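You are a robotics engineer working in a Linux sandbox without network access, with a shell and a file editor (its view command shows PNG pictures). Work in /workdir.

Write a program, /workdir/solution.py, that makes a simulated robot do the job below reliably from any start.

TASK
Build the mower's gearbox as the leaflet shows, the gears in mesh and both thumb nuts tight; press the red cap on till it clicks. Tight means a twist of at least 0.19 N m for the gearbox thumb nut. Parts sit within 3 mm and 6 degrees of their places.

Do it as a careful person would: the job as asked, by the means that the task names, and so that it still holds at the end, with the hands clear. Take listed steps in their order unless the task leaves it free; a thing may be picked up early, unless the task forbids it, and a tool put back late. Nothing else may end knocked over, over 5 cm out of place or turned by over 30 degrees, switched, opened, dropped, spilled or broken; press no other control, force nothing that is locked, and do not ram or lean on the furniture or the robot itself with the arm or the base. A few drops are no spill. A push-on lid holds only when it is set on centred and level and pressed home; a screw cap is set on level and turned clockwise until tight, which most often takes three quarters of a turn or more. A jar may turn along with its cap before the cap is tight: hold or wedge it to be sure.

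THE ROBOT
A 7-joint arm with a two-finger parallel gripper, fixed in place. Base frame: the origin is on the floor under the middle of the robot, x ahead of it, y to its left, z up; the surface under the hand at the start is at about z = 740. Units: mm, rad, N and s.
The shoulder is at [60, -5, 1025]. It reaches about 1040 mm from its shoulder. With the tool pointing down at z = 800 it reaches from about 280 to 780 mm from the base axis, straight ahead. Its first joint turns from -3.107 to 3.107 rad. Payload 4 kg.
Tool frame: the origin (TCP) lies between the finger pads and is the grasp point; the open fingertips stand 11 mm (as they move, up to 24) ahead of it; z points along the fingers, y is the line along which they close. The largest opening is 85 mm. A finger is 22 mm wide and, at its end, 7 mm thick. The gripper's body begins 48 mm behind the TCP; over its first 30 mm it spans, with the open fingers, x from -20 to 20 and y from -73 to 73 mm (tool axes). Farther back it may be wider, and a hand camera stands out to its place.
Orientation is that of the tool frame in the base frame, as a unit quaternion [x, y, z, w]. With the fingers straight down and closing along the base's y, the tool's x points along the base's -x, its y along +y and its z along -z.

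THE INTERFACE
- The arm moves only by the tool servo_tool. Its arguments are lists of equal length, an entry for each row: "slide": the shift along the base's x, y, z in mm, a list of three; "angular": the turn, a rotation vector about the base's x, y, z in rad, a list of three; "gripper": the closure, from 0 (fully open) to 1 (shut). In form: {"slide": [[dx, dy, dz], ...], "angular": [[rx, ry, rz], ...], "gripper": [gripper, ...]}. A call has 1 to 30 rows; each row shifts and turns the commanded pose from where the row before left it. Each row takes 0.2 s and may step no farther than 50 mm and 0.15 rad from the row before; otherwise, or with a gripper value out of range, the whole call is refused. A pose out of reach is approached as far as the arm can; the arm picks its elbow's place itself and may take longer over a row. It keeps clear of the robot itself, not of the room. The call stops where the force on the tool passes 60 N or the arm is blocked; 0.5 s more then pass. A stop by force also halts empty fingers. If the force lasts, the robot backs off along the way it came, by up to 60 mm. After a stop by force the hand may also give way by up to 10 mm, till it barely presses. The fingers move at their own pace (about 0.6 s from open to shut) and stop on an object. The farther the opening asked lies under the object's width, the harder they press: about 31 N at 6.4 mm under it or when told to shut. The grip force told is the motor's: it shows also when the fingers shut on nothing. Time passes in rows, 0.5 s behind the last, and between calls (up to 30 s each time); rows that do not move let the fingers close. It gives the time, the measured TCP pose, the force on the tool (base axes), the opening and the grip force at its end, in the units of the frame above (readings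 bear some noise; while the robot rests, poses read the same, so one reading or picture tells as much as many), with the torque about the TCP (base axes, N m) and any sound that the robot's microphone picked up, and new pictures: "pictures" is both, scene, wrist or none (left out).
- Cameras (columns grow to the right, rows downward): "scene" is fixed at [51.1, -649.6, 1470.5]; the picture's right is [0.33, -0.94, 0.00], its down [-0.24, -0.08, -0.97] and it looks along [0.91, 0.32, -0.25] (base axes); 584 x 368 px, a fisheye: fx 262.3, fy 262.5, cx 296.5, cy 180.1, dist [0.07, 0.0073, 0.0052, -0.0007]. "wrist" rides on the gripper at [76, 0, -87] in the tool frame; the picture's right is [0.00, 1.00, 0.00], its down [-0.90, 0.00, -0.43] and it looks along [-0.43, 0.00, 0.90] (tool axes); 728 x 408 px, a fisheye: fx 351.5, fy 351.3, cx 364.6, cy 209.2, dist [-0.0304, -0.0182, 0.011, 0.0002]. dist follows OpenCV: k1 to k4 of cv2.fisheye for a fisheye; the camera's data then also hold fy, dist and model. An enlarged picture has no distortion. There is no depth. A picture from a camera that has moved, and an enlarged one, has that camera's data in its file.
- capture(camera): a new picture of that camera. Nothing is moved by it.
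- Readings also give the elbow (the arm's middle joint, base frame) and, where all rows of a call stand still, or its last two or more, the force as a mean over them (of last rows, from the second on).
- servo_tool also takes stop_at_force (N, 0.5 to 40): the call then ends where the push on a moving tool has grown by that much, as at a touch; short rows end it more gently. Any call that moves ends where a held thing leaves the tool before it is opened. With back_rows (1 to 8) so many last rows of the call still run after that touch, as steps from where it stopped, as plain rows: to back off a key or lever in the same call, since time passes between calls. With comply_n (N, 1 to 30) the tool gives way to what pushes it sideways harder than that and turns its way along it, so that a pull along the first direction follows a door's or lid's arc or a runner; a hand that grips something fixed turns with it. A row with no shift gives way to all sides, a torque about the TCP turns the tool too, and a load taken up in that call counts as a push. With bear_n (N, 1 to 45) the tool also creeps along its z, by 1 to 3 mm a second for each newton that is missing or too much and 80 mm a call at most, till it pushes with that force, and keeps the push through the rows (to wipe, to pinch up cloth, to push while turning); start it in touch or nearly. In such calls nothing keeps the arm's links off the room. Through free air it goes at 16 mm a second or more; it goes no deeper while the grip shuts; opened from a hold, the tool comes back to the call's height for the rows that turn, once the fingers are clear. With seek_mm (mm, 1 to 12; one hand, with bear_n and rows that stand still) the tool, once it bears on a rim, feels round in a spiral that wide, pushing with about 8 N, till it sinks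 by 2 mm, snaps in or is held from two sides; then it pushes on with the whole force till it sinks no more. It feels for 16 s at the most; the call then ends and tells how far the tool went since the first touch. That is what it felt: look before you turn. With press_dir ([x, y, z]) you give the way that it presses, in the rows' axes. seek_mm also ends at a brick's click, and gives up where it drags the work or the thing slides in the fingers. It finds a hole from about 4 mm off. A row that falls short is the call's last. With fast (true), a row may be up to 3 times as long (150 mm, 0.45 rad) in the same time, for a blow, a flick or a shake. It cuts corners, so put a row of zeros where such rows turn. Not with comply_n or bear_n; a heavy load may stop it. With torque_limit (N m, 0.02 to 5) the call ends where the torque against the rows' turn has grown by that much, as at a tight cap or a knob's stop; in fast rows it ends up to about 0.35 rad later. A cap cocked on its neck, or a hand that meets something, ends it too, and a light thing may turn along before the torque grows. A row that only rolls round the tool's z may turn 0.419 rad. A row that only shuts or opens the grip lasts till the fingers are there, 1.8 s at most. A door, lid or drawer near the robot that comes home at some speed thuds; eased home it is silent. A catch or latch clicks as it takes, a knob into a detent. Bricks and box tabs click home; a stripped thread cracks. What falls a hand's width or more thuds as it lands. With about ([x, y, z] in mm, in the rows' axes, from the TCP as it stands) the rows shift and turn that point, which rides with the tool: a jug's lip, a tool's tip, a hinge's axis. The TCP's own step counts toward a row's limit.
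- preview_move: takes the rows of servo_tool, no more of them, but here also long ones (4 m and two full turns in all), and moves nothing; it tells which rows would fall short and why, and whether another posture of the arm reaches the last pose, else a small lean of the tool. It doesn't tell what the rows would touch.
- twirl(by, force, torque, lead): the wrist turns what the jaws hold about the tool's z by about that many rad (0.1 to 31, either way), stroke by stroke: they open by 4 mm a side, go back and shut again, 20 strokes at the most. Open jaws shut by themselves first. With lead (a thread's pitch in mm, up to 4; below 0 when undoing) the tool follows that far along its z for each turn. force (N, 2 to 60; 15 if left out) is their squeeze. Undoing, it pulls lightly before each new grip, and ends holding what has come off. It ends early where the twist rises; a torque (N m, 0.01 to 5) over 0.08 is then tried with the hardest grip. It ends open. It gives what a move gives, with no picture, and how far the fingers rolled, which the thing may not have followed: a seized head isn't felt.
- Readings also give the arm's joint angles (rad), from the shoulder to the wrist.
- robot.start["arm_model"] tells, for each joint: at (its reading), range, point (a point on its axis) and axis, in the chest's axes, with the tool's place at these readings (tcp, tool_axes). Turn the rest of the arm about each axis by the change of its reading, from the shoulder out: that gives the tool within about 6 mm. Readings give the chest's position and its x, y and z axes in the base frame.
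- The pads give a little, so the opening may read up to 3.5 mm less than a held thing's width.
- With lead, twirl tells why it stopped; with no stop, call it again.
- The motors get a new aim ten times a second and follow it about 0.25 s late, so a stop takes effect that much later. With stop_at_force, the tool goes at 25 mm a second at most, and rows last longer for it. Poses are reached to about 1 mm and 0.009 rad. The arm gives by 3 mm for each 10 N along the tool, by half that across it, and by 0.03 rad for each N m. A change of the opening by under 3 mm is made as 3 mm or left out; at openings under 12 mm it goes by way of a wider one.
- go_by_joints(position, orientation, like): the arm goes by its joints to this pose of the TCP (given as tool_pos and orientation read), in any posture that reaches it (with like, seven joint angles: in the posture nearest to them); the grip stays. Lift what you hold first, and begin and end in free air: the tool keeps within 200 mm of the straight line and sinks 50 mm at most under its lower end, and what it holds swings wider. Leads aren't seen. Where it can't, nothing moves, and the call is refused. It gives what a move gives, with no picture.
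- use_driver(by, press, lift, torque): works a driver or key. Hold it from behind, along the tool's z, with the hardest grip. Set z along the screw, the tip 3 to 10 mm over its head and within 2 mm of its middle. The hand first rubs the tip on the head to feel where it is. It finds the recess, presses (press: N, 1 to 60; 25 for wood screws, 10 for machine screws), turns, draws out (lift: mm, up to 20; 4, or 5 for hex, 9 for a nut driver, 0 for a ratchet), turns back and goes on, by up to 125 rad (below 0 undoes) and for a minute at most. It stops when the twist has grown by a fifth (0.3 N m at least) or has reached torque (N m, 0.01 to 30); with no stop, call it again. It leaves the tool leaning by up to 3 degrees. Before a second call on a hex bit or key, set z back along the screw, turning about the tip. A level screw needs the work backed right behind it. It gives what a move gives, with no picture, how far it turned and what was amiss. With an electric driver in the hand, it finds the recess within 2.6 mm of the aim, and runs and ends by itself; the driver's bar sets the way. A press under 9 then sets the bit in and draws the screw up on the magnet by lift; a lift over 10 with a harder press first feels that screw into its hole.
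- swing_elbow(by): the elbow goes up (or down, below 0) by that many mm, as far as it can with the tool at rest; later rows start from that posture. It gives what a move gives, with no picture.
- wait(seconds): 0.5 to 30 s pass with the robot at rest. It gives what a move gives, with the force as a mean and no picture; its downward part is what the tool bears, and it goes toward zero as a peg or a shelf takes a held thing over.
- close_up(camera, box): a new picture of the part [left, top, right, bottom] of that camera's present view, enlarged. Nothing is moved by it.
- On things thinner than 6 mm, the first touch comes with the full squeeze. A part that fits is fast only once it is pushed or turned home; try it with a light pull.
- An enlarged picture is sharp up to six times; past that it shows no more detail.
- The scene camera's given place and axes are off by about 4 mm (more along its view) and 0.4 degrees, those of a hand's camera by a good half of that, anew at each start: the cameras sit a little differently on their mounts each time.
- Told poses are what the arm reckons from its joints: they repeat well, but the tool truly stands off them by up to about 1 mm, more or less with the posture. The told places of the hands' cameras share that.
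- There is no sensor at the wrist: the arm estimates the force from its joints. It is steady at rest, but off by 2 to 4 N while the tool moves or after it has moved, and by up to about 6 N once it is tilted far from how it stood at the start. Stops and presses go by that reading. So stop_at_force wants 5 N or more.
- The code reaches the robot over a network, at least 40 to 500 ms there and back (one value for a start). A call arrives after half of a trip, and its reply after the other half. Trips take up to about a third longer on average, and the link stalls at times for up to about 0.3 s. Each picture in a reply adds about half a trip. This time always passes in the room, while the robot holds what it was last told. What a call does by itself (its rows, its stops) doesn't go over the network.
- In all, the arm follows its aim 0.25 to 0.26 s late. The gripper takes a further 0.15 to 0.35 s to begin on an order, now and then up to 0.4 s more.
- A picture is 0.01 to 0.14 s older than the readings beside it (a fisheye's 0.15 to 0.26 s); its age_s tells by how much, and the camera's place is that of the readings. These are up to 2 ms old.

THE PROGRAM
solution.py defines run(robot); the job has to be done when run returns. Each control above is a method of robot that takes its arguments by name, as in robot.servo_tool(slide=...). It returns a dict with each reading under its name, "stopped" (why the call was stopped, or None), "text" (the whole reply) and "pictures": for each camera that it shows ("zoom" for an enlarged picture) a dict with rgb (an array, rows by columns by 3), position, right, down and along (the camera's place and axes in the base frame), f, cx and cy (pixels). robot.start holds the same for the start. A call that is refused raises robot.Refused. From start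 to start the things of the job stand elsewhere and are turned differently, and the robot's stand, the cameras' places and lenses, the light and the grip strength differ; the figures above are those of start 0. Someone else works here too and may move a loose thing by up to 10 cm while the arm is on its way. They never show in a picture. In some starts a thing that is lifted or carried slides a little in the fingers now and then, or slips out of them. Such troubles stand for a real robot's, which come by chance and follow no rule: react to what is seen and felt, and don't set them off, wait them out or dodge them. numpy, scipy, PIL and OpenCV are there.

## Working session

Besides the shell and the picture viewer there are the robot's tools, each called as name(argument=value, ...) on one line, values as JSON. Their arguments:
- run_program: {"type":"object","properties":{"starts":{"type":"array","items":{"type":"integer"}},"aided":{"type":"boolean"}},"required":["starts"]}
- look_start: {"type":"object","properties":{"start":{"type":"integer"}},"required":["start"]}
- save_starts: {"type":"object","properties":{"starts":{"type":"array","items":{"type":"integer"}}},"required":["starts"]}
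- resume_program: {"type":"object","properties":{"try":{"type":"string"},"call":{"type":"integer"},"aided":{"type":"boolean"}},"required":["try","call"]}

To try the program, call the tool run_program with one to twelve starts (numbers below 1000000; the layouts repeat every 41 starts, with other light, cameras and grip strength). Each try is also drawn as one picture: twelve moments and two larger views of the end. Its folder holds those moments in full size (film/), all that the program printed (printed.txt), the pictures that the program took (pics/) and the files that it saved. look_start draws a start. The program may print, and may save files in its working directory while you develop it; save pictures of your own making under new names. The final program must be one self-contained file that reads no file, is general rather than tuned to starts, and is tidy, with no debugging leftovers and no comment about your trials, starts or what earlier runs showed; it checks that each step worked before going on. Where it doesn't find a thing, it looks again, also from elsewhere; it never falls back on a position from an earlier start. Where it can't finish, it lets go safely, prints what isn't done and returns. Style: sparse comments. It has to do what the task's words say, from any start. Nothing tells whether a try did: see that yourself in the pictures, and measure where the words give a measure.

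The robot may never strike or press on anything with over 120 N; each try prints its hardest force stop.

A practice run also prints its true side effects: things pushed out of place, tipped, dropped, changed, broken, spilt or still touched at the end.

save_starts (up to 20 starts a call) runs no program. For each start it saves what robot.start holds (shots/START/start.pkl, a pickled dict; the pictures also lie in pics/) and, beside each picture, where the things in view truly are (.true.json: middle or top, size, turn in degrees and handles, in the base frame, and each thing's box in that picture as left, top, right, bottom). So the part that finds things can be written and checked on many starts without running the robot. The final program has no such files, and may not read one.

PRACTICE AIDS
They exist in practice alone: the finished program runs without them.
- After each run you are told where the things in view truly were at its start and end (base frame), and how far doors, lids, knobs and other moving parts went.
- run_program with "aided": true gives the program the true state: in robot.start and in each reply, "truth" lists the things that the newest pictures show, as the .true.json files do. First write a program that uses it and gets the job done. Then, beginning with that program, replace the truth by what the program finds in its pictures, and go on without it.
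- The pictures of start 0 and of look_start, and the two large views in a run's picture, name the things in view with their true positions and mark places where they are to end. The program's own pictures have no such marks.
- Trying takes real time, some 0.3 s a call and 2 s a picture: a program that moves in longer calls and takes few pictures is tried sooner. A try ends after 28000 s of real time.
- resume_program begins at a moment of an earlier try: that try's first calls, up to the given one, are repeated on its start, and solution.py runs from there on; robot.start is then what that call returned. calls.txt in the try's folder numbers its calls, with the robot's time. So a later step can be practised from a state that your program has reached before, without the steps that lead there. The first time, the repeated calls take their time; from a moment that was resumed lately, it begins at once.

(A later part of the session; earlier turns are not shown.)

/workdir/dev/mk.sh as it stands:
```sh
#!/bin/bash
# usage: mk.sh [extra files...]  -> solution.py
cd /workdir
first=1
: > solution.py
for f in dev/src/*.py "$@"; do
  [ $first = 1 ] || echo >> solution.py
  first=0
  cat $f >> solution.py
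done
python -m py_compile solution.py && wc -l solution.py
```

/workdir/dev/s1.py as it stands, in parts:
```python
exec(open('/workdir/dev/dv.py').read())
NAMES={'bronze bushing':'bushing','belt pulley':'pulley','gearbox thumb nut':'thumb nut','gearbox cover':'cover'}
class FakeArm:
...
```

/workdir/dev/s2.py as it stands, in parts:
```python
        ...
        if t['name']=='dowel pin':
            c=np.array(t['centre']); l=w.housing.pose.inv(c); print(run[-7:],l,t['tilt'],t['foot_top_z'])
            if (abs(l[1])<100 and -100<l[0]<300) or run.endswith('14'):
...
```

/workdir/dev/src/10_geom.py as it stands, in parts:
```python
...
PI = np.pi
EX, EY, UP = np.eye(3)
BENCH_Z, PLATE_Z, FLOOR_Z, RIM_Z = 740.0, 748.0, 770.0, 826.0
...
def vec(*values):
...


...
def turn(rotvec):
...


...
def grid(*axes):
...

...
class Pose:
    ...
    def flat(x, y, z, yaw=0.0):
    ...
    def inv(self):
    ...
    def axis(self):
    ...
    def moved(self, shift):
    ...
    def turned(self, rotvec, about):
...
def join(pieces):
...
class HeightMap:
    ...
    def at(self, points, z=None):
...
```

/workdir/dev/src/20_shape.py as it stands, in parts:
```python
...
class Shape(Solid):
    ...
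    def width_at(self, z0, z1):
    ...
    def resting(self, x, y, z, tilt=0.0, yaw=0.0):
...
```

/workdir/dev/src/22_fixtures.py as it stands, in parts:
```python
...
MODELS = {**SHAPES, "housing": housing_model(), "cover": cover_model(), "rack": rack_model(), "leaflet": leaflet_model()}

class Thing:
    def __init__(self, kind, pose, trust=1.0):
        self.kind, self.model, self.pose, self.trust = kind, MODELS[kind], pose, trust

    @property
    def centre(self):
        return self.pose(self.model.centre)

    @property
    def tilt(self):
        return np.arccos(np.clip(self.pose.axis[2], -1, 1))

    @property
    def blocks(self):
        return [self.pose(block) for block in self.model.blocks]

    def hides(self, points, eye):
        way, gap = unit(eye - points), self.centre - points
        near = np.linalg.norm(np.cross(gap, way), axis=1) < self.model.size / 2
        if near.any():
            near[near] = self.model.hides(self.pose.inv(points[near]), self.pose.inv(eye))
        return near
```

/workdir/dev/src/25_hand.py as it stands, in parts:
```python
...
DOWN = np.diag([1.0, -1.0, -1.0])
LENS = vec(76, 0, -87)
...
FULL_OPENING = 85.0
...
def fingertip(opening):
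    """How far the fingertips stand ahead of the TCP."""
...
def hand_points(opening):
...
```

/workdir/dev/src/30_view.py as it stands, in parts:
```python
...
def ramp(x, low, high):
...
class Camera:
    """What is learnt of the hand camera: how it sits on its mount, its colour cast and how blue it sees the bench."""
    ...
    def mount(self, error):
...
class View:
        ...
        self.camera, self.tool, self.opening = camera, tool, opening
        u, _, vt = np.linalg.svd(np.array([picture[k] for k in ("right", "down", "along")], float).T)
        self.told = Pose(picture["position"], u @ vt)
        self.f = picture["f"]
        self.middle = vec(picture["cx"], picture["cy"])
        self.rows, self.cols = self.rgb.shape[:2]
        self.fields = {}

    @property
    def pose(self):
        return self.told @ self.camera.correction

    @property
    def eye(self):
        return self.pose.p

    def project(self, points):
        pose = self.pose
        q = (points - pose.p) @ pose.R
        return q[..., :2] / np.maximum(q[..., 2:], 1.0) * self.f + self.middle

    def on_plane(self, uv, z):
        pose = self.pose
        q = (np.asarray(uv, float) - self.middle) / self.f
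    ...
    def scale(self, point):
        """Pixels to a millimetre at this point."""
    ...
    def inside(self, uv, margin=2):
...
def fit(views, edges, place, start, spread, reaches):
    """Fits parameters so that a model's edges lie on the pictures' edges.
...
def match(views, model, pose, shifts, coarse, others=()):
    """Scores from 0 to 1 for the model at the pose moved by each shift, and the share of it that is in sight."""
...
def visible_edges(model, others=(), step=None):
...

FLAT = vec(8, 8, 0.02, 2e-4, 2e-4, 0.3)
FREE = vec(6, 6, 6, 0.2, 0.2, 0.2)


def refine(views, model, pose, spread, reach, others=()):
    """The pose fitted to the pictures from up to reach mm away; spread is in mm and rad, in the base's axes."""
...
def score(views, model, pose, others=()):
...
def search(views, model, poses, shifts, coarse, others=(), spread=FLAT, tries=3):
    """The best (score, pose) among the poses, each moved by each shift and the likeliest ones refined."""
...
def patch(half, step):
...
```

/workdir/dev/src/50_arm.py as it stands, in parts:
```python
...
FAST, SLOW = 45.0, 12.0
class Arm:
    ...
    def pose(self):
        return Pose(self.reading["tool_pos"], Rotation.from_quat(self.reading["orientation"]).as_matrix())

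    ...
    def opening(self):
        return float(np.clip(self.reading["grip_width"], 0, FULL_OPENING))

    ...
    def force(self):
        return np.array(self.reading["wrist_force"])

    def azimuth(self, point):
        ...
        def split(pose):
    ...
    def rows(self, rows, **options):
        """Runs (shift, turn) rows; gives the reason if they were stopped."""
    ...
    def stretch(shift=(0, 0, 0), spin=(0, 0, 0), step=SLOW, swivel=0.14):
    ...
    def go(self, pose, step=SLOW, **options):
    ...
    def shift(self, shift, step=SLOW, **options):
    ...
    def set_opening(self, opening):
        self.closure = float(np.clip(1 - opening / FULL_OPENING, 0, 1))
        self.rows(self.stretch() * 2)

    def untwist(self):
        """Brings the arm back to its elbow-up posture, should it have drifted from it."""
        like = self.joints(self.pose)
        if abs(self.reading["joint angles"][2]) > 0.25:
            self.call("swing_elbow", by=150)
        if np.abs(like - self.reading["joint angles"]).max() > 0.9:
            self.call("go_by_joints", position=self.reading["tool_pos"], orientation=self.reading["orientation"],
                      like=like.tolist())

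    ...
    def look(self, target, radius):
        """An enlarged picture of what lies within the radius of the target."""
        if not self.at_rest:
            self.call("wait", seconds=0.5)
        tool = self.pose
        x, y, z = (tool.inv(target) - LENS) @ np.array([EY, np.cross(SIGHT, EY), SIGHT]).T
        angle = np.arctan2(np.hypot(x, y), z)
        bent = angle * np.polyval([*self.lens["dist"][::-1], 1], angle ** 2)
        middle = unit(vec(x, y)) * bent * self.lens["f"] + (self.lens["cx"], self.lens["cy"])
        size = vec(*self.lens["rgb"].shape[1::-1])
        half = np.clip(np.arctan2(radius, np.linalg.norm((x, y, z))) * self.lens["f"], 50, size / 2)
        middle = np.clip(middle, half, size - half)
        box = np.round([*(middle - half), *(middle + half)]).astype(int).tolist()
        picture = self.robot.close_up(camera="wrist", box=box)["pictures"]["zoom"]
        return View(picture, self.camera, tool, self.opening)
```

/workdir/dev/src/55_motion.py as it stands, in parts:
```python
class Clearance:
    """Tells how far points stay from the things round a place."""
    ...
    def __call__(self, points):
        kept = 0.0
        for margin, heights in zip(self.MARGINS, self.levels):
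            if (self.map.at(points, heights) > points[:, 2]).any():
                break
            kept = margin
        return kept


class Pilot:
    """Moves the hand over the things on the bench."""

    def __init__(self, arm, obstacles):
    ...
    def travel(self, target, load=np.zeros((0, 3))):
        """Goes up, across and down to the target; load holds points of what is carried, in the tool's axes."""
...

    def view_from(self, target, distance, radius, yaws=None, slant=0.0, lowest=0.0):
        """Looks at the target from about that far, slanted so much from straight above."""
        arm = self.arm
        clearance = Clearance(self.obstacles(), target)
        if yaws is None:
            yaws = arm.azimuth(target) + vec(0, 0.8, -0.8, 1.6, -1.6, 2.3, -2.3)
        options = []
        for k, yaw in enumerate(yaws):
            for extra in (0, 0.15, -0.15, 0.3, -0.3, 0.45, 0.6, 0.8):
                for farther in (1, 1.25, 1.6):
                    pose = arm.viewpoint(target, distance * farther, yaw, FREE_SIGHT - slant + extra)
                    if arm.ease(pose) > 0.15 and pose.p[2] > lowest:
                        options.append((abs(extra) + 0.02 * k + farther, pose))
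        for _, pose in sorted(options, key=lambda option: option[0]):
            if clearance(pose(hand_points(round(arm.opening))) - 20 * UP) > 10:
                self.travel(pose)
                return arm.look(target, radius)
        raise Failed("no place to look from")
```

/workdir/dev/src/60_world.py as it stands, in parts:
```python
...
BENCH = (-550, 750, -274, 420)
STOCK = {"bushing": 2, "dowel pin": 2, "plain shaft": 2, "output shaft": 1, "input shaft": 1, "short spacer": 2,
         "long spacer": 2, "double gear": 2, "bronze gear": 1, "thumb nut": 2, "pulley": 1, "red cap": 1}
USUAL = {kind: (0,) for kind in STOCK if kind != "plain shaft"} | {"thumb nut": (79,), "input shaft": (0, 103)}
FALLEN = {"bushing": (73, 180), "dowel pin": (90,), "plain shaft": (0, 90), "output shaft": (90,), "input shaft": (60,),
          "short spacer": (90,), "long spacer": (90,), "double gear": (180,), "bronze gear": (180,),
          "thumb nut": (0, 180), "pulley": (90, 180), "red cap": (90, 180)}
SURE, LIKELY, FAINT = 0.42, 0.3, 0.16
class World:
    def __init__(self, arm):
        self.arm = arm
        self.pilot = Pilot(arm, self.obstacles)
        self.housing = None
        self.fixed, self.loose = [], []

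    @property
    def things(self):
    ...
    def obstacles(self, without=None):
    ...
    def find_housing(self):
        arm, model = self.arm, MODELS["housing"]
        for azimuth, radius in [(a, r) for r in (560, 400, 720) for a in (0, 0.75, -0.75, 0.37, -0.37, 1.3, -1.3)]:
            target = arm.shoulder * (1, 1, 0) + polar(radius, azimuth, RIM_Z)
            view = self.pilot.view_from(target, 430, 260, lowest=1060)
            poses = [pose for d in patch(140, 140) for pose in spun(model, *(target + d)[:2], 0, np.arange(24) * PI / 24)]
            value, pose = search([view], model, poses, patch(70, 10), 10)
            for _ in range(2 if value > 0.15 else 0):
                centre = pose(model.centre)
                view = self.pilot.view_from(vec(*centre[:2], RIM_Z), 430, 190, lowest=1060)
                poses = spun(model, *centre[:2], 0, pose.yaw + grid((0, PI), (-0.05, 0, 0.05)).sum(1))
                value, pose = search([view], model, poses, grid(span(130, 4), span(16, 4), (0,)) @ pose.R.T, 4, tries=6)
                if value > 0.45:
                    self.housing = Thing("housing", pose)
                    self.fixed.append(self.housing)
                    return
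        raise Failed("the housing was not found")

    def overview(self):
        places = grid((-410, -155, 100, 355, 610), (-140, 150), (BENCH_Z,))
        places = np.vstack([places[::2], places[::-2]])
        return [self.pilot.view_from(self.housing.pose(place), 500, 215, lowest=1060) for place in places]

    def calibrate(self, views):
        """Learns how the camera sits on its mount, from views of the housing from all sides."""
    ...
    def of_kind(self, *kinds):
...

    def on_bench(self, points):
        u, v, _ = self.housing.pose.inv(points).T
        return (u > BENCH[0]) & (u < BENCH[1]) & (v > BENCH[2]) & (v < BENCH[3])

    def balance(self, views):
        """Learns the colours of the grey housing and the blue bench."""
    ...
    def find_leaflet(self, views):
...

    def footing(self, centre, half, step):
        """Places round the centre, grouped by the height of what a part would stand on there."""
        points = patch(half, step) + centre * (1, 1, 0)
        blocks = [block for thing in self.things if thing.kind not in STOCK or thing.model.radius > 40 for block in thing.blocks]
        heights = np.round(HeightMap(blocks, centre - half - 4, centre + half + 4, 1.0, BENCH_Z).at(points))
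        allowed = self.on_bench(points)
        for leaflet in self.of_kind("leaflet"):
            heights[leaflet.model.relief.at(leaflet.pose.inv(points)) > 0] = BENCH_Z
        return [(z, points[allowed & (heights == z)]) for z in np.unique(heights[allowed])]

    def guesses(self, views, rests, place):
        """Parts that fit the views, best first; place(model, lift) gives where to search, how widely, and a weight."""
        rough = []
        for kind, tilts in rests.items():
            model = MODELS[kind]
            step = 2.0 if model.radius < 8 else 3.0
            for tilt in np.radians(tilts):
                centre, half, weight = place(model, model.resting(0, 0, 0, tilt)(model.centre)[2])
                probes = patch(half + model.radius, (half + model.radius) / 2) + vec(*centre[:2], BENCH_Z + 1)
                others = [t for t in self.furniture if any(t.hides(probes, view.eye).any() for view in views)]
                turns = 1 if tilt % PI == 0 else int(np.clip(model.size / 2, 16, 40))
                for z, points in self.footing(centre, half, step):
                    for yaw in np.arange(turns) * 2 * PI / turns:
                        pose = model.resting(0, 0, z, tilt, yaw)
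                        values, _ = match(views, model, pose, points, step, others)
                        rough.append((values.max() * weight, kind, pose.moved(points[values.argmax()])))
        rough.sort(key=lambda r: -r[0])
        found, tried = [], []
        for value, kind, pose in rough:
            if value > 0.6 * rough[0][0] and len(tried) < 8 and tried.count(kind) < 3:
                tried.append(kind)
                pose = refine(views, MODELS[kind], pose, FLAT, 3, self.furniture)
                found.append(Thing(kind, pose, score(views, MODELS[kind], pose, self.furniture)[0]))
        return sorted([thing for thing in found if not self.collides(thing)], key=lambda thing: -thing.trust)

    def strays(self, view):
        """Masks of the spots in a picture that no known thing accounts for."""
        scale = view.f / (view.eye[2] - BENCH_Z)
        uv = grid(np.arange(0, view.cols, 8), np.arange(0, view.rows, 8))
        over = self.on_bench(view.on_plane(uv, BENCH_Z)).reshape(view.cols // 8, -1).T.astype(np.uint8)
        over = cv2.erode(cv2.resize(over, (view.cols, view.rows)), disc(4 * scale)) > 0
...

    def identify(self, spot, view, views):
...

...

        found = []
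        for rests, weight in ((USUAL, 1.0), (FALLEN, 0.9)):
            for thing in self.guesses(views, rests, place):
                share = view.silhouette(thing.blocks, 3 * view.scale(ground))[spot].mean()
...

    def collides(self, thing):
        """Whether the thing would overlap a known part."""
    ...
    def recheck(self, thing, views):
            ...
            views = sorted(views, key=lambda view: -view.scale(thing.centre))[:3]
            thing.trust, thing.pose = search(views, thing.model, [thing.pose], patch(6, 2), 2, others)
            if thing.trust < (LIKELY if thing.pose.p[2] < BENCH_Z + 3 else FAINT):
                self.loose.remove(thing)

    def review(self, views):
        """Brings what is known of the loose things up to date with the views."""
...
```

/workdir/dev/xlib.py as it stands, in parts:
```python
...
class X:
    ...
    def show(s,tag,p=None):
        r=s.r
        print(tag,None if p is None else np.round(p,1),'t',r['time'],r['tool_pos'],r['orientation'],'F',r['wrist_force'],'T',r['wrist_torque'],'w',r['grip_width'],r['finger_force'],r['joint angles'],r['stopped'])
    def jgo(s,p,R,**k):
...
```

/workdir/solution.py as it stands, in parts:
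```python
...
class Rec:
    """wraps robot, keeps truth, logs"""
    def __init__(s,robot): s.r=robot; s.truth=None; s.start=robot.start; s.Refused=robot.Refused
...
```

View /workdir/dev/a.png

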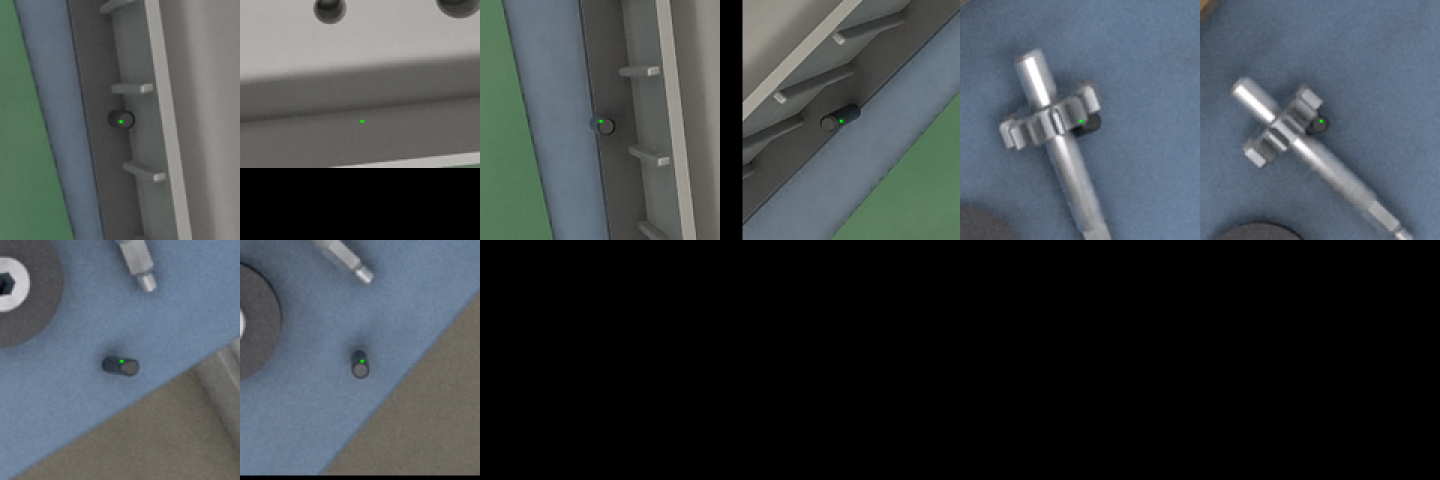

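```bash
cd /workdir; python - <<'E'
p='dev/src/60_world.py'; s=open(p).read()
s=s.replace('''        self.fixed, self.loose = [], []
''','''        self.fixed, self.loose = [], []
        self.views, self.lost_at = [], []
''')
# footing: a part needs room for its foot
a=s.index("    def footing"); b=s.index("    def strays")
s=s[:a]+'''    def footing(self, centre, half, step):
        """Places round the centre, grouped by the height of what a part would stand on there."""
        points = patch(half, step) + centre * (1, 1, 0)
        blocks = [block for thing in self.things if thing.kind not in STOCK or thing.model.radius > 40 for block in thing.blocks]
        heights = np.round(HeightMap(blocks, centre - half - 4, centre + half + 4, 1.0, BENCH_Z).at(points))
        allowed = self.on_bench(points, -6) & (heights < RIM_Z + 12)
        for leaflet in self.of_kind("leaflet"):
            under = leaflet.model.relief.at(leaflet.pose.inv(points))
            heights[under > 0] = BENCH_Z
            allowed = np.where(under > 0, under < 40, allowed)
        return [(z, points[allowed & (heights == z)]) for z in np.unique(heights[allowed])]

    def rough_guesses(self, views, rests, place):
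        """Likely poses for each kind and tilt; place(model, lift) gives where to search, how widely, and a weight."""
        rough = []
        for kind, tilts in rests.items():
            model = MODELS[kind]
            step = 2.0 if model.radius < 8 else 3.0
            for tilt in np.radians(tilts):
                centre, half, weight = place(model, model.resting(0, 0, 0, tilt)(model.centre)[2])
                probes = patch(half + model.radius, (half + model.radius) / 2) + vec(*centre[:2], BENCH_Z + 1)
                others = [t for t in self.furniture if any(t.hides(probes, view.eye).any() for view in views)]
                turns = 1 if tilt % PI == 0 else int(np.clip(model.size / 2, 16, 40))
                for z, points in self.footing(centre, half, step):
                    for yaw in np.arange(turns) * 2 * PI / turns:
                        pose = model.resting(0, 0, z, tilt, yaw)
                        values, _ = match(views, model, pose, points, step, others)
                        rough.append(Thing(kind, pose.moved(points[values.argmax()]), values.max() * weight))
        return rough

    def polish(self, views, rough, most=3):
        """The best of the rough guesses, fitted to the views."""
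        rough = sorted(rough, key=lambda thing: -thing.trust)
        found = []
        for guess in rough:
            if guess.trust < 0.6 * rough[0].trust or len(found) >= 8:
                break
            if sum(thing.kind == guess.kind for thing in found) < most and not self.collides(guess):
                pose = refine(views, guess.model, guess.pose, FLAT, 3, self.furniture)
                found.append(Thing(guess.kind, pose, score(views, guess.model, pose, self.furniture)[0]))
        return sorted(found, key=lambda thing: -thing.trust)

'''+s[b:]
s=s.replace('''    def on_bench(self, points):
        u, v, _ = self.housing.pose.inv(points).T
        return (u > BENCH[0]) & (u < BENCH[1]) & (v > BENCH[2]) & (v < BENCH[3])
''','''    def on_bench(self, points, margin=0):
        u, v, _ = self.housing.pose.inv(points).T
        return np.minimum.reduce([u - BENCH[0], BENCH[1] - u, v - BENCH[2], BENCH[3] - v]) > margin
''')
s=s.replace("for thing in self.guesses(views, rests, place):","for thing in self.polish(views, self.rough_guesses(views, rests, place)):")
s=s.replace('''            thing.trust, thing.pose = search(views, thing.model, [thing.pose], patch(6, 2), 2, others)
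            if thing.trust < (LIKELY if thing.pose.p[2] < BENCH_Z + 3 else FAINT):
                self.loose.remove(thing)
''','''            thing.trust, thing.pose = search(views, thing.model, [thing.pose], patch(6, 2), 2, others, thing.freedom)
            if thing.trust < LIKELY:
                self.loose.remove(thing)
                self.lost_at.append(thing.centre)
''')
s+='''
    def take_stock(self):
        self.find_housing()
        self.views = self.overview()
        self.balance(self.views)
        self.find_leaflet(self.views)
        self.views = self.calibrate(self.views)
        self.find_leaflet(self.views)
        self.review(self.views[:10])
        for kind, count in STOCK.items():
            self.gather(kind, count)

    def inspect(self, thing, side=0.0):
        """Looks closely at where a thing is thought to be."""
        radius = max(0.6 * thing.model.size, 45) + 25
        self.arm.set_opening(FULL_OPENING)
        yaws = self.arm.azimuth(thing.centre) + side + vec(0, 0.8, -0.8, 1.6, -1.6, 2.3, -2.3)
        view = self.pilot.view_from(thing.centre, 2.5 * radius, radius, yaws, 0.4, without=thing)
        self.review([view])
        for other in self.loose:
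            other.inspected |= np.linalg.norm(other.centre - thing.centre) < 40
        return view

    def circuit(self):
        """Closer views into the housing and of its ledge from all round."""
        housing = self.housing.pose
        places = [(u, v, (v > 0) * 0.1 + np.sign(v) * PI / 2, 0.5 * (v != 0)) for v in (-65, 0, 65) for u in (-30, 100, 230)]
        return [self.pilot.view_from(housing((u, v, 765)), 280, 110, housing.yaw + yaw + vec(0, 0.5, -0.5, 1, -1, PI), slant)
                for u, v, yaw, slant in places]

    def hunt(self, kind, views, tilts):
        """The likeliest places of a part that no spot on the bare bench gave away."""
        rough = []
        for tile in self.housing.pose(grid(np.arange(-480, 700, 120), np.arange(-220, 260, 120), (BENCH_Z,))):
            near = sorted([view for view in views if view.inside(view.project(tile), -30 * view.scale(tile))],
                          key=lambda view: np.linalg.norm(view.eye - tile))
            for view in near[:2]:
                rough += self.rough_guesses([view], {kind: tilts}, lambda model, lift: (tile, 60, 1))
        for guess in rough:
            guess.trust = (guess.trust + match(views, guess.model, guess.pose, patch(2, 2), 2, self.furniture)[0].max()) / 2
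        found = []
        for thing in self.polish(views, rough, 8):
            if thing.trust > FAINT and all(np.linalg.norm(thing.centre - other.centre) > 15 for other in found):
                found.append(Thing(kind, thing.pose, min(thing.trust, LIKELY)))
        return found[:3]

    def searches(self, kind):
        """Searches ever more widely, pausing after each attempt."""
        yield
        while self.lost_at:
            self.review([self.pilot.view_from(vec(*self.lost_at.pop()[:2], BENCH_Z), 400, 170)])
            yield
        for thing in list(self.loose):
            if thing in self.loose and thing.trust < SURE and not thing.inspected:
                self.inspect(thing)
                yield
        for take_views in (None, self.overview, self.circuit, self.overview):
            views = take_views() if take_views else self.views
            if take_views:
                self.review(views)
                yield
            for tilts in (USUAL.get(kind, ()), FALLEN.get(kind, ()) if take_views else ()):
                for thing in self.hunt(kind, views, tilts):
                    self.loose.append(thing)
                    yield

    def gather(self, kind, count):
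        """The loose parts of a kind, once so many are known or the search is exhausted."""
        for _ in self.searches(kind):
            for thing in list(self.loose):
                if thing.kind == kind and thing in self.loose and thing.trust < SURE and not thing.inspected:
                    self.inspect(thing)
            if sum(thing.kind == kind for thing in self.loose) >= count:
                break
        self.views = self.views if count > 1 or not self.fixed[2:] else []
        return [thing for thing in self.loose if thing.kind == kind]

    def free_places(self, radius, near):
        """Bare places on the bench within easy reach, the nearest first."""
        low = self.arm.shoulder - 900
        room = HeightMap(self.obstacles(), low, low + 1800, 4.0, BENCH_Z)
        space = 4 * cv2.distanceTransform((room.z <= BENCH_Z).astype(np.uint8), cv2.DIST_L2, 5)
        places = self.housing.pose(grid(np.arange(-400, 600, 20), np.arange(-240, 120, 20), (BENCH_Z,)))
        reach = np.linalg.norm((places - self.arm.shoulder)[:, :2], axis=1)
        cost = (np.linalg.norm(places - near, axis=1) + 3 * np.maximum(abs(reach - 520) - 70, 0)
                + 12 * np.maximum(radius + 70 - room.at(places, space), 0))
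        usable = self.on_bench(places, radius + 30) & (room.at(places, space) > radius + 15)
        return places[usable][np.argsort(cost[usable])]
'''
s=s.replace('''        self.views = self.views if count > 1 or not self.fixed[2:] else []
''','')
s=s.replace('''        for kind, count in STOCK.items():
            self.gather(kind, count)
''','''        for kind, count in STOCK.items():
            self.gather(kind, count)
        self.views, self.lost_at = [], []
''')
s=s.replace('''        self.review(self.views[:10])
''','''        self.review(self.views[:10])
''')
s=s.replace("(u, v, (v > 0) * 0.1 + np.sign(v) * PI / 2, 0.5 * (v != 0))","(u, v, PI / 2 if v >= 0 else -PI / 2, 0.5 * (v != 0))")
open(p,'w').write(s)

p='dev/src/22_fixtures.py'; s=open(p).read()
s=s.replace('''kind, MODELS[kind], pose, trust
''','''kind, MODELS[kind], pose, trust
        self.inspected = False
''')
s=s.replace('''    @property
    def blocks(self):
        return [self.pose(block)''','''    @property
    def freedom(self):
        """How freely its pose may be fitted: a part that lies may rest on something."""
        return FLAT if abs(self.pose.axis[2]) > 0.99 else LYING

    @property
    def blocks(self):
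        return [self.pose(block)''')
s=s.replace('''class Thing:''','''FLAT = vec(8, 8, 0.02, 2e-4, 2e-4, 0.3)
LYING = vec(6, 6, 0.5, 0.03, 0.03, 0.3)


class Thing:''')
open(p,'w').write(s)
p='dev/src/30_view.py'; s=open(p).read()
s=s.replace('''FLAT = vec(8, 8, 0.02, 2e-4, 2e-4, 0.3)
FREE = vec(6, 6, 6, 0.2, 0.2, 0.2)


''','')
open(p,'w').write(s)

p='dev/src/50_arm.py'; s=open(p).read()
s=s.replace('''        self.closure = float(np.clip(1 - opening / FULL_OPENING, 0, 1))
        self.rows(self.stretch() * 2)
''','''        closure = float(np.clip(1 - opening / FULL_OPENING, 0, 1))
        if closure != self.closure:
            self.closure = closure
            self.at_rest = not self.rows(self.stretch() * 3)
''')
open(p,'w').write(s)

p='dev/src/55_motion.py'; s=open(p).read()
s=s.replace('''            kept = margin
        return kept
''','''            kept = margin
        return kept

    def blocks_sight(self, eye, target):
        ray = target + np.linspace(0.05, 1, 40)[:, None] * (eye - target)
        return (self.map.at(ray) > ray[:, 2]).any()
''')
s=s.replace('''slant=0.0, lowest=0.0):''','''slant=0.0, lowest=0.0, without=None):''')
s=s.replace('''        clearance = Clearance(self.obstacles(), target)
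        if yaws is None:''','''        clearance = Clearance(self.obstacles(), target)
        screen = Clearance(self.obstacles(without), target) if without else None
        if yaws is None:''')
s=s.replace('''                        options.append((abs(extra) + 0.02 * k + farther, pose))''','''                        hidden = bool(screen) and screen.blocks_sight(pose(LENS), target)
                        options.append((abs(extra) + 0.02 * k + farther + hidden, pose))''')
open(p,'w').write(s)
E
cat > dev/src/70_grip.py <<'E'
# ---------------------------------------------------------------- holding parts

# The stretch of each part's axis that the pads take.
ZONES = {"bushing": (14.2, 22), "dowel pin": (17, 28), "plain shaft": (54, 80), "output shaft": (28, 48.5),
         "input shaft": (50, 81), "short spacer": (1, 9), "long spacer": (6, 22), "double gear": (11, 24),
         "bronze gear": (11, 19), "thumb nut": (20, 32), "pulley": (1, 14), "red cap": (2, 12), "cover": (8, 24)}
HANDLE, HANDLE_WIDTH = vec(90, 0, 0), 10.0
HOVER = 55.0


class Lost(Failed):
    """A part is not where it was, or has left the fingers."""


class Hold:
    """A way to hold a part: the lean of its axis between the pads, and where on them the middle of its zone lies."""

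    def __init__(self, kind, lean, x, depth):
        z0, z1 = ZONES[kind]
        self.width = HANDLE_WIDTH if kind == "cover" else MODELS[kind].width_at(z0 + 0.5, z1 - 0.5)
        self.lean, self.x = lean, x
        tip, R = fingertip(self.width), turn(EY * lean) @ DOWN
        self.pose = Pose(vec(x, 0, tip - depth) - R[:, 2] * (z0 + z1) / 2, R)
        px, _, pz = self.pose(UP * np.arange(z0 + 0.25, z1, 0.5)[:, None]).T
        self.contact = 0.5 * ramp(np.minimum(11 - abs(px), tip - pz), 0, 3).sum()
        self.cost = 3 / (self.contact + 0.1) + 0.03 * abs(x)


@lru_cache(maxsize=None)
def holds(kind):
    half = np.ptp(ZONES[kind]) / 2
    depths = [half - 0.5] + [depth for depth in (8, 5, 3, 1.5, 0) if depth < half - 1.5]
    leans = np.radians([0] + [side * lean for lean in (5, 10, 15, 21, 28, 35, 42, 50, 60, 70, 80, 90) for side in (1, -1)])
    ways = [Hold(kind, lean, x, depth) for lean in leans for x in (0, 4, -4, 7, -7) for depth in depths]
    return [hold for hold in ways if hold.contact > 2.5]


def spins(pose, count=24, first=0.0):
    return [pose @ Pose.flat(0, 0, 0, first + 2 * PI * k / count) for k in range(count)]


class Site:
    """Rates the poses of the hand that go with a part's poses at one place."""

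    def __init__(self, world, kind, poses, gaps, without=None):
        self.arm, self.poses, self.gaps = world.arm, poses, gaps
        self.middle = np.mean(ZONES[kind]) * UP
        self.clearance = Clearance(world.obstacles(without), poses[0].p)
        self.itself = Clearance(without.blocks if without else [], poses[0].p)
        self.turns = np.array([pose.R[2] for pose in poses])

    def tilts(self, hold):
        return np.arccos(np.clip(-self.turns @ hold.pose.R[2], -1, 1))

    def best(self, hold):
        """(cost, pose of the part, opening) for the best of the poses."""
        best = (np.inf, None, None)
        for pose, tilt in zip(self.poses, self.tilts(hold)):
            tool = pose @ hold.pose.inv
            if tilt > 1.15 or tilt ** 2 > best[0]:
                continue
            ease = min(self.arm.ease(tool), self.arm.ease(tool.moved(UP * HOVER)))
            nearly_shut = tool(hand_points(round(hold.width + 5)))
            if ease < 0.08 or not self.itself(nearly_shut):
                continue
            cost = tilt ** 2 + 0.25 * (1 - ease) ** 2 + 0.3 * self.clearance.blocks_sight(tool(LENS), pose(self.middle))
            for gap in self.gaps:
                opening = min(hold.width + 2 * gap, FULL_OPENING)
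                margin = self.clearance(np.vstack([nearly_shut, tool(hand_points(round(opening)))]))
                if margin and cost + 0.9 / margin + 0.5 / gap < best[0]:
                    best = (cost + 0.9 / margin + 0.5 / gap, pose, opening)
        return best


class Plan:
    def __init__(self, cost, hold, start, opening, end):
        self.cost, self.hold, self.start, self.opening, self.end = cost, hold, start, opening, end


def plan_carry(ways, source, target):
    """The best way to take a part at one site and leave it at the other, or None."""
    best = Plan(np.inf, None, None, None, None)
    bounds = [hold.cost + source.tilts(hold).min() ** 2 + target.tilts(hold).min() ** 2 for hold in ways]
    for k in np.argsort(bounds):
        if bounds[k] + 0.35 > best.cost:
            break
        taking, start, opening = source.best(ways[k])
        if bounds[k] + taking < np.inf:
            leaving, end, _ = target.best(ways[k])
            if ways[k].cost + taking + leaving < best.cost:
                best = Plan(ways[k].cost + taking + leaving, ways[k], start, opening, end)
    return best if best.hold else None
E
cat > dev/src/75_hand.py <<'E'

RELEASE_GAP = 3.5


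class Gripper:
    """Takes parts, keeps track of them between the fingers, and lets them go."""

    def __init__(self, world):
        self.world, self.arm, self.pilot = world, world.arm, world.pilot
        self.held = self.grip = self.width = None

    @property
    def carried(self):
        return self.arm.pose @ self.grip

    def check_held(self):
        if self.arm.opening < self.width - 2.5:
            self.world.lost_at.append(self.carried.p)
            kind, self.held = self.held.kind, None
            raise Lost(f"the {kind} slipped out of the fingers")

    def move(self, pose, step=SLOW, **options):
        """Brings the held part to a pose."""
        stopped = self.arm.go(pose @ self.grip.inv, step, **options)
        self.check_held()
        return stopped

    def carry(self, pose):
        try:
            self.pilot.travel(pose @ self.grip.inv, self.grip(np.vstack(self.held.model.blocks)))
        finally:
            self.check_held()

    def locate(self, thing, views, freedom):
        others = self.world.others(thing)
        value, pose = search(views, thing.model, [thing.pose], patch(4, 1), 1.5, others, freedom)
        if value < FAINT * 1.3:
            self.world.loose.remove(thing)
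            self.world.lost_at.append(thing.centre)
            raise Lost(f"the {thing.kind} is no longer where it was")
        thing.pose = pose

    def take(self, thing, plan):
        arm, hold = self.arm, plan.hold
        axes = thing.pose.inv @ plan.start
        radius = min(0.5 * thing.model.size + 22, 100)

        def grasp():
            return thing.pose @ axes @ hold.pose.inv

        self.pilot.travel(grasp().moved(UP * HOVER))
        arm.set_opening(plan.opening)
        views = [arm.look(thing.centre, radius)]
        self.locate(thing, views, thing.freedom)
        arm.go(grasp().moved(UP * (HOVER - 8)))
        if arm.go(grasp(), 5.0, stop_at_force=8) and arm.pose.p[2] > grasp().p[2] + 2.5:
            arm.shift(UP * HOVER)
            raise Lost(f"the fingers met something on their way to the {thing.kind}")
        views.append(arm.look(thing.centre, radius))
        try:
            self.locate(thing, views[1:], thing.freedom)
        except Lost:
            arm.shift(UP * HOVER)
            raise
        thing.pose = refine(views, thing.model, thing.pose, np.maximum(thing.freedom, (0, 0, 0.5, 0, 0, 0)), 1, self.world.others(thing))
        if np.linalg.norm(grasp().p - arm.pose.p) > 0.9:
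            arm.go(grasp(), 2.0, stop_at_force=8)
        seen = arm.pose.inv @ thing.pose @ axes
        arm.set_opening(hold.width - 8)
        if not -4.5 < arm.opening - hold.width < 1.5:
            arm.set_opening(plan.opening)
            arm.shift(UP * HOVER)
            raise Lost(f"the fingers did not close on the {thing.kind} as they should")
        R = turn(EY * np.arctan2(-seen.axis[0], -seen.axis[2])) @ DOWN
        middle = UP * np.mean(ZONES[thing.kind])
        self.grip = Pose(seen(middle) * (1, 0, 1) - R @ middle, R)
        if thing.kind == "cover":
            self.grip = self.grip @ axes.inv
        self.world.loose.remove(thing)
        self.held, self.width = thing, arm.opening
        self.move(self.carried.moved(UP * 25), 6.0)

    def sight(self, view):
        """Finds how the part sits between the fingers now."""
        model, tool, grip = self.held.model, view.tool, self.grip
        pivot = grip(UP * np.mean(ZONES[self.held.kind]) + HANDLE * (self.held.kind == "cover"))

        def place(x):
            return tool @ grip.turned(x[3:], pivot).moved(x[:3])

        x, _ = fit([view], visible_edges(model), place, np.zeros(6), (1.0, 0.3, 1.0, 0.004, 0.03, 0.004), (8, 5, 3, 2, 2))
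        self.grip = tool.inv @ place(x)
        return x

    def let_go(self, back=HOVER):
        thing, self.held = self.held, None
        thing.pose = self.carried
        self.arm.set_opening(self.width + 2 + 2 * RELEASE_GAP)
        self.arm.shift(UP * back, 8.0)
        return thing
E
cat > dev/devlib.py <<'E'
import pickle,time,base64,zlib
LOG=open('log.txt','w')
def note(*a): print(*a,file=LOG,flush=True)
NAMES={'bronze bushing':'bushing','belt pulley':'pulley','gearbox thumb nut':'thumb nut','gearbox cover':'cover'}
W=[None]; NC=[0]
def hp(p): return W[0].housing.pose.inv(p) if W[0] and W[0].housing else np.array(p)
class Rec:
    """wraps robot, keeps truth, logs"""
    def __init__(s,robot): s.r=robot; s.truth=None; s.start=robot.start; s.Refused=robot.Refused
    def __getattr__(s,k):
        f=getattr(s.r,k)
        def g(**a):
            r=f(**a); NC[0]+=1
            if isinstance(r,dict) and r.get('truth') is not None and k=='close_up': s.truth=r['truth']
            if k!='close_up':
                o={x:y for x,y in a.items() if x not in('slide','angular','gripper')}
                d='%d rows %s %s g%.2f'%(len(a['slide']),np.sum(a['slide'],0).round(1),np.degrees(np.sum(a['angular'],0)).round(1),a['gripper'][-1]) if 'slide' in a else k
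                extra=[l for l in r['text'].split('\n') if not l.startswith(('time','tool_pos','orientation','wrist_','grip_w','finger_f','joint ang','elbow','chest','truth'))]
                note('  #%d t%.0f'%(NC[0],r['time']),d,o or '','->',hp(r['tool_pos']).round(1),'F',r['wrist_force'],'T',r['wrist_torque'],'w',r['grip_width'],r['finger_force'],' | '.join(extra)[:400])
            return r
        return g
_n=[0]
_look=Arm.look
def look(self,target,radius):
    v=_look(self,target,radius); name='v%03d'%_n[0]; _n[0]+=1; v.name=name
    cv2.imwrite(name+'.png',v.rgb[:,:,::-1])
    w=W[0]; g=getattr(w,'gripper',None)
    pickle.dump(dict(told=(v.told.p,v.told.R),f=v.f,middle=v.middle,tool=(v.tool.p,v.tool.R),opening=v.opening,truth=self.robot.truth,error=self.camera.error,cast=self.camera.cast,bench=self.camera.bench,t=self.reading['time'],
      state=state(w) if w else None, held=(g.held.kind,g.grip.p,g.grip.R) if g and g.held else None),open(name+'.pkl','wb'))
    note('  #%d look'%NC[0],name,hp(target).round(0))
    return v
Arm.look=look
np.set_printoptions(precision=2,suppress=True,linewidth=170)
def state(w):
    f=lambda L:[(t.kind,t.pose.p.tolist(),t.pose.R.tolist(),float(t.trust),bool(t.inspected)) for t in L]
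    c=w.arm.camera
    return dict(fixed=f(w.fixed),loose=f(w.loose),error=c.error.tolist(),cast=c.cast.tolist(),bench=float(c.bench),shoulder=w.arm.shoulder.tolist(),closure=w.arm.closure,n=_n[0],nc=NC[0],
       lens={k:(v if k!='rgb' else v.shape) for k,v in w.arm.lens.items() if k in('rgb','f','cx','cy','dist')})
def restore(robot,s):
    arm=Arm.__new__(Arm); arm.robot=robot; arm.reading=robot.r.wait(seconds=0.5); arm.shoulder=np.array(s['shoulder']); arm.lens=dict(s['lens']); arm.lens['rgb']=np.zeros(arm.lens['rgb'])
    arm.camera=Camera(); arm.camera.mount(np.array(s['error'])); arm.camera.cast=np.array(s['cast'],np.float32); arm.camera.bench=s['bench']; arm.closure=s['closure']; arm.at_rest=True
    w=World(arm)
    def f(L):
        out=[]
        for k,p,R,t,i in L: out.append(Thing(k,Pose(p,np.array(R)),t)); out[-1].inspected=i
        return out
    w.fixed=f(s['fixed']); w.loose=f(s['loose']); w.housing=w.fixed[0]; _n[0]=s['n']; NC[0]=s['nc']+1; W[0]=w
    return w
def save_state(w,name): pickle.dump(state(w),open('state_%s.pkl'%name,'wb')); note('STATE',name,'call',NC[0])
def truth_of(th):
    T=W[0].arm.robot.truth or []
    c=[(np.linalg.norm(th.centre-t['centre']),t) for t in T if NAMES.get(t['name'],t['name'])==th.kind]
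    if not c: return 'no truth'
    t=min(c,key=lambda x:x[0])[1]
    return 'true %s tilt %s z %s yaw %.0f'%(hp(t['centre']).round(1),t['tilt'],t['foot_top_z'],t['yaw']-np.degrees(W[0].housing.pose.yaw))
def show(x):
    if isinstance(x,Thing): return '<%s %s tilt %.0f trust %.2f>'%(x.kind,hp(x.centre).round(1),np.degrees(x.tilt),x.trust)
    if isinstance(x,Pose): return '<P %s>'%hp(x.p).round(1)
    if isinstance(x,View): return getattr(x,'name','view')
    if isinstance(x,(list,tuple)): return '['+' '.join(show(y) for y in x[:6])+']'
    if isinstance(x,Plan): return '<plan %.2f lean %.0f x %.0f contact %.1f open %.0f>'%(x.cost,np.degrees(x.hold.lean),x.hold.x,x.hold.contact,x.opening)
    if isinstance(x,(float,np.floating)): return '%.2f'%x
    if isinstance(x,np.ndarray): return str(x.round(3))
    return str(x)[:40] if isinstance(x,(str,int,bool,type(None))) else type(x).__name__
def trace(cls,*names):
    for n in names:
        def mk(f,n):
            def g(self,*a,**k):
                note('>',n,*[show(x) for x in a]); t=time.time()
                try: r=f(self,*a,**k)
                except Exception as e: note('!',n,repr(e)); raise
                th=[x for x in a if isinstance(x,Thing)]
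                note('<',n,show(r),*([show(th[0]),truth_of(th[0])] if th else []),'%.0fs'%(time.time()-t)); return r
            return g
        setattr(cls,n,mk(getattr(cls,n),n))
trace(World,'inspect','hunt','gather','overview','circuit')
trace(Gripper,'take','locate','sight','let_go')
_score=score
E
cat > dev/p1.py <<'E'
def run(robot):
    robot=Rec(robot); w=W[0]=World(Arm(robot)); 
    w.take_stock()
    save_state(w,'stock')
    for t in w.loose: note(show(t))
    print('call',NC[0],'views',_n[0],'missing',{k:n-len(w.of_kind(k)) for k,n in STOCK.items() if n!=len(w.of_kind(k))})
E
dev/mk.sh dev/devlib.py dev/p1.py
```

```text
1684 solution.py
```

run_program(starts=[24,14,12,6], aided=true)

```text
start 24: the program ran to its end; ended at 121 s after 62 calls; force stops 0; side effects: none; picture: runs/013_start24/film.png
truly, at the start (base frame, mm): bronze bushing middle [420.0, 303.0, 751.0], turned 139.0 degrees; plain shaft middle [413.0, -369.0, 788.0], turned -82.0 degrees; dowel pin middle [214.0, -501.0, 754.0], turned 158.0 degrees; bronze bushing middle [622.0, 45.0, 751.0], turned -2.0 degrees; plain shaft middle [419.0, -412.0, 788.0], turned -82.0 degrees; dowel pin middle [306.0, -525.0, 754.0], turned -80.0 degrees; short spacer middle [582.0, -112.0, 744.0], turned -121.0 degrees; double gear middle [598.0, 239.0, 752.0], turned 60.0 degrees; long spacer middle [558.0, -10.0, 751.0], turned -57.0 degrees; long spacer middle [303.0, 45.0, 751.0], turned -163.0 degrees; double gear middle [396.0, 168.0, 752.0], turned -22.0 degrees; short spacer middle [357.0, 280.0, 744.0], turned -130.0 degrees; input shaft middle [507.0, -486.0, 794.0], turned 85.0 degrees; output shaft middle [273.0, -488.0, 780.0], turned -48.0 degrees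; bronze gear middle [256.0, -406.0, 749.0], turned -3.0 degrees; gearbox cover middle [300.0, -170.0, 752.0], turned -90.0 degrees
truly, at the end (base frame, mm): bronze bushing middle [420.0, 303.0, 751.0], turned 139.0 degrees; plain shaft middle [413.0, -369.0, 788.0], turned -82.0 degrees; dowel pin middle [214.0, -501.0, 754.0], turned 158.0 degrees; bronze bushing middle [622.0, 45.0, 751.0], turned -2.0 degrees; plain shaft middle [419.0, -412.0, 788.0], turned -82.0 degrees; dowel pin middle [306.0, -525.0, 754.0], turned -80.0 degrees; short spacer middle [582.0, -112.0, 744.0], turned -121.0 degrees; double gear middle [598.0, 239.0, 752.0], turned 60.0 degrees; long spacer middle [558.0, -10.0, 751.0], turned -57.0 degrees; long spacer middle [303.0, 45.0, 751.0], turned -163.0 degrees; double gear middle [396.0, 168.0, 752.0], turned -22.0 degrees; short spacer middle [357.0, 280.0, 744.0], turned -130.0 degrees; input shaft middle [507.0, -486.0, 794.0], turned 85.0 degrees; output shaft middle [273.0, -488.0, 780.0], turned -48.0 degrees; bronze gear middle [256.0, -406.0, 749.0], turned -3.0 degrees; gearbox cover middle [300.0, -170.0, 752.0], turned -90.0 degrees
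call 62 views 18 missing {}

start 14: the program ran to its end; ended at 494 s after 242 calls; force stops 0; side effects: none; picture: runs/013_start14/film.png
truly, at the start (base frame, mm): bronze bushing middle [528.0, -609.0, 751.0], turned 75.0 degrees; plain shaft middle [257.0, -650.0, 788.0], turned -136.0 degrees; dowel pin middle [33.0, -673.0, 754.0], turned -52.0 degrees; bronze bushing middle [477.0, -222.0, 751.0], turned 159.0 degrees; plain shaft middle [226.0, -680.0, 788.0], turned -136.0 degrees; dowel pin middle [5.0, -579.0, 754.0], turned 151.0 degrees; short spacer middle [563.0, -306.0, 744.0], turned -39.0 degrees; double gear middle [752.0, -177.0, 752.0], turned 124.0 degrees; long spacer middle [487.0, -144.0, 751.0], turned 153.0 degrees; long spacer middle [638.0, -475.0, 751.0], turned 65.0 degrees; double gear middle [802.0, -349.0, 752.0], turned 155.0 degrees; short spacer middle [715.0, -54.0, 744.0], turned 145.0 degrees; input shaft middle [32.0, -654.0, 755.0], turned -126.0 degrees; output shaft middle [344.0, -742.0, 780.0], turned 132.0 degrees; bronze gear middle [159.0, -531.0, 749.0], turned -40.0 degrees; gearbox cover middle [334.0, -359.0, 752.0], turned -134.0 degrees
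truly, at the end (base frame, mm): bronze bushing middle [528.0, -609.0, 751.0], turned 75.0 degrees; plain shaft middle [257.0, -650.0, 788.0], turned -136.0 degrees; dowel pin middle [33.0, -673.0, 754.0], turned -52.0 degrees; bronze bushing middle [477.0, -222.0, 751.0], turned 159.0 degrees; plain shaft middle [226.0, -680.0, 788.0], turned -136.0 degrees; dowel pin middle [5.0, -579.0, 754.0], turned 151.0 degrees; short spacer middle [563.0, -306.0, 744.0], turned -39.0 degrees; double gear middle [752.0, -177.0, 752.0], turned 124.0 degrees; long spacer middle [487.0, -144.0, 751.0], turned 153.0 degrees; long spacer middle [638.0, -475.0, 751.0], turned 65.0 degrees; double gear middle [802.0, -349.0, 752.0], turned 155.0 degrees; short spacer middle [715.0, -54.0, 744.0], turned 145.0 degrees; input shaft middle [32.0, -654.0, 755.0], turned -126.0 degrees; bronze gear middle [159.0, -531.0, 749.0], turned -40.0 degrees; gearbox cover middle [334.0, -359.0, 752.0], turned -134.0 degrees; belt pulley middle [67.0, -602.0, 749.0], turned -69.0 degrees
call 242 views 72 missing {'dowel pin': 1, 'short spacer': -1}

start 12: the program ran to its end; ended at 289 s after 132 calls; force stops 0; side effects: none; picture: runs/013_start12/film.png
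truly, at the start (base frame, mm): bronze bushing middle [528.0, -327.0, 751.0], turned -80.0 degrees; plain shaft middle [173.0, -506.0, 788.0], turned -113.0 degrees; dowel pin middle [203.0, -148.0, 754.0], turned -83.0 degrees; bronze bushing middle [349.0, -514.0, 751.0], turned 117.0 degrees; plain shaft middle [156.0, -545.0, 788.0], turned -113.0 degrees; dowel pin middle [276.0, -356.0, 762.0], turned 62.0 degrees; short spacer middle [630.0, -42.0, 744.0], turned -27.0 degrees; double gear middle [717.0, -176.0, 752.0], turned 36.0 degrees; long spacer middle [439.0, -416.0, 751.0], turned -137.0 degrees; long spacer middle [581.0, -55.0, 751.0], turned -100.0 degrees; double gear middle [493.0, -7.0, 752.0], turned 44.0 degrees; short spacer middle [536.0, -178.0, 744.0], turned 53.0 degrees; input shaft middle [307.0, -690.0, 794.0], turned -23.0 degrees; output shaft middle [68.0, -434.0, 780.0], turned -26.0 degrees; bronze gear middle [-81.0, -712.0, 749.0], turned 166.0 degrees; gearbox cover middle [233.0, -262.0, 752.0], turned -135.0 degrees
truly, at the end (base frame, mm): bronze bushing middle [528.0, -327.0, 751.0], turned -80.0 degrees; plain shaft middle [173.0, -506.0, 788.0], turned -113.0 degrees; dowel pin middle [203.0, -148.0, 754.0], turned -83.0 degrees; bronze bushing middle [349.0, -514.0, 751.0], turned 117.0 degrees; plain shaft middle [156.0, -545.0, 788.0], turned -113.0 degrees; short spacer middle [630.0, -42.0, 744.0], turned -27.0 degrees; double gear middle [717.0, -176.0, 752.0], turned 36.0 degrees; long spacer middle [439.0, -416.0, 751.0], turned -137.0 degrees; long spacer middle [581.0, -55.0, 751.0], turned -100.0 degrees; double gear middle [493.0, -7.0, 752.0], turned 44.0 degrees; short spacer middle [536.0, -178.0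, 744.0], turned 53.0 degrees; input shaft middle [307.0, -690.0, 794.0], turned -23.0 degrees; output shaft middle [68.0, -434.0, 780.0], turned -26.0 degrees; bronze gear middle [-81.0, -712.0, 749.0], turned 166.0 degrees; gearbox cover middle [233.0, -262.0, 752.0], turned -135.0 degrees; belt pulley middle [331.0, -590.0, 749.0], turned 37.0 degrees
call 132 views 39 missing {}

start 6: the program ran to its end; ended at 145 s after 64 calls; force stops 0; side effects: none; picture: runs/013_start6/film.png
truly, at the start (base frame, mm): bronze bushing middle [331.0, 138.0, 751.0], turned 170.0 degrees; plain shaft middle [508.0, -293.0, 788.0], turned -92.0 degrees; dowel pin middle [459.0, -98.0, 762.0], turned -31.0 degrees; bronze bushing middle [383.0, 181.0, 751.0], turned 16.0 degrees; plain shaft middle [507.0, -336.0, 788.0], turned -92.0 degrees; dowel pin middle [398.0, -294.0, 754.0], turned -128.0 degrees; double gear middle [484.0, 200.0, 752.0], turned 91.0 degrees; long spacer middle [273.0, 143.0, 751.0], turned -2.0 degrees; long spacer middle [628.0, 324.0, 751.0], turned 150.0 degrees; double gear middle [345.0, 341.0, 752.0], turned 21.0 degrees; short spacer middle [319.0, 240.0, 744.0], turned 29.0 degrees; input shaft middle [390.0, -424.0, 794.0], turned -104.0 degrees; output shaft middle [568.0, -334.0, 780.0], turned 158.0 degrees; bronze gear middle [321.0, -323.0, 749.0], turned -90.0 degrees; gearbox cover middle [363.0, -96.0, 752.0], turned -89.0 degrees; belt pulley middle [642.0, -377.0, 749.0], turned -103.0 degrees
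truly, at the end (base frame, mm): bronze bushing middle [331.0, 138.0, 751.0], turned 170.0 degrees; plain shaft middle [508.0, -293.0, 788.0], turned -92.0 degrees; plain shaft middle [507.0, -336.0, 788.0], turned -92.0 degrees; double gear middle [484.0, 200.0, 752.0], turned 91.0 degrees; long spacer middle [273.0, 143.0, 751.0], turned -2.0 degrees; long spacer middle [628.0, 324.0, 751.0], turned 150.0 degrees; double gear middle [345.0, 341.0, 752.0], turned 21.0 degrees; short spacer middle [319.0, 240.0, 744.0], turned 29.0 degrees; input shaft middle [390.0, -424.0, 794.0], turned -104.0 degrees; output shaft middle [568.0, -334.0, 780.0], turned 158.0 degrees; bronze gear middle [321.0, -323.0, 749.0], turned -90.0 degrees; gearbox cover middle [363.0, -96.0, 752.0], turned -89.0 degrees; belt pulley middle [642.0, -377.0, 749.0], turned -103.0 degrees; gearbox thumb nut middle [648.0, 257.0, 752.0], turned -152.0 degrees; gearbox thumb nut middle [503.0, 117.0, 752.0], turned -21.0 degrees
call 64 views 19 missing {}
```

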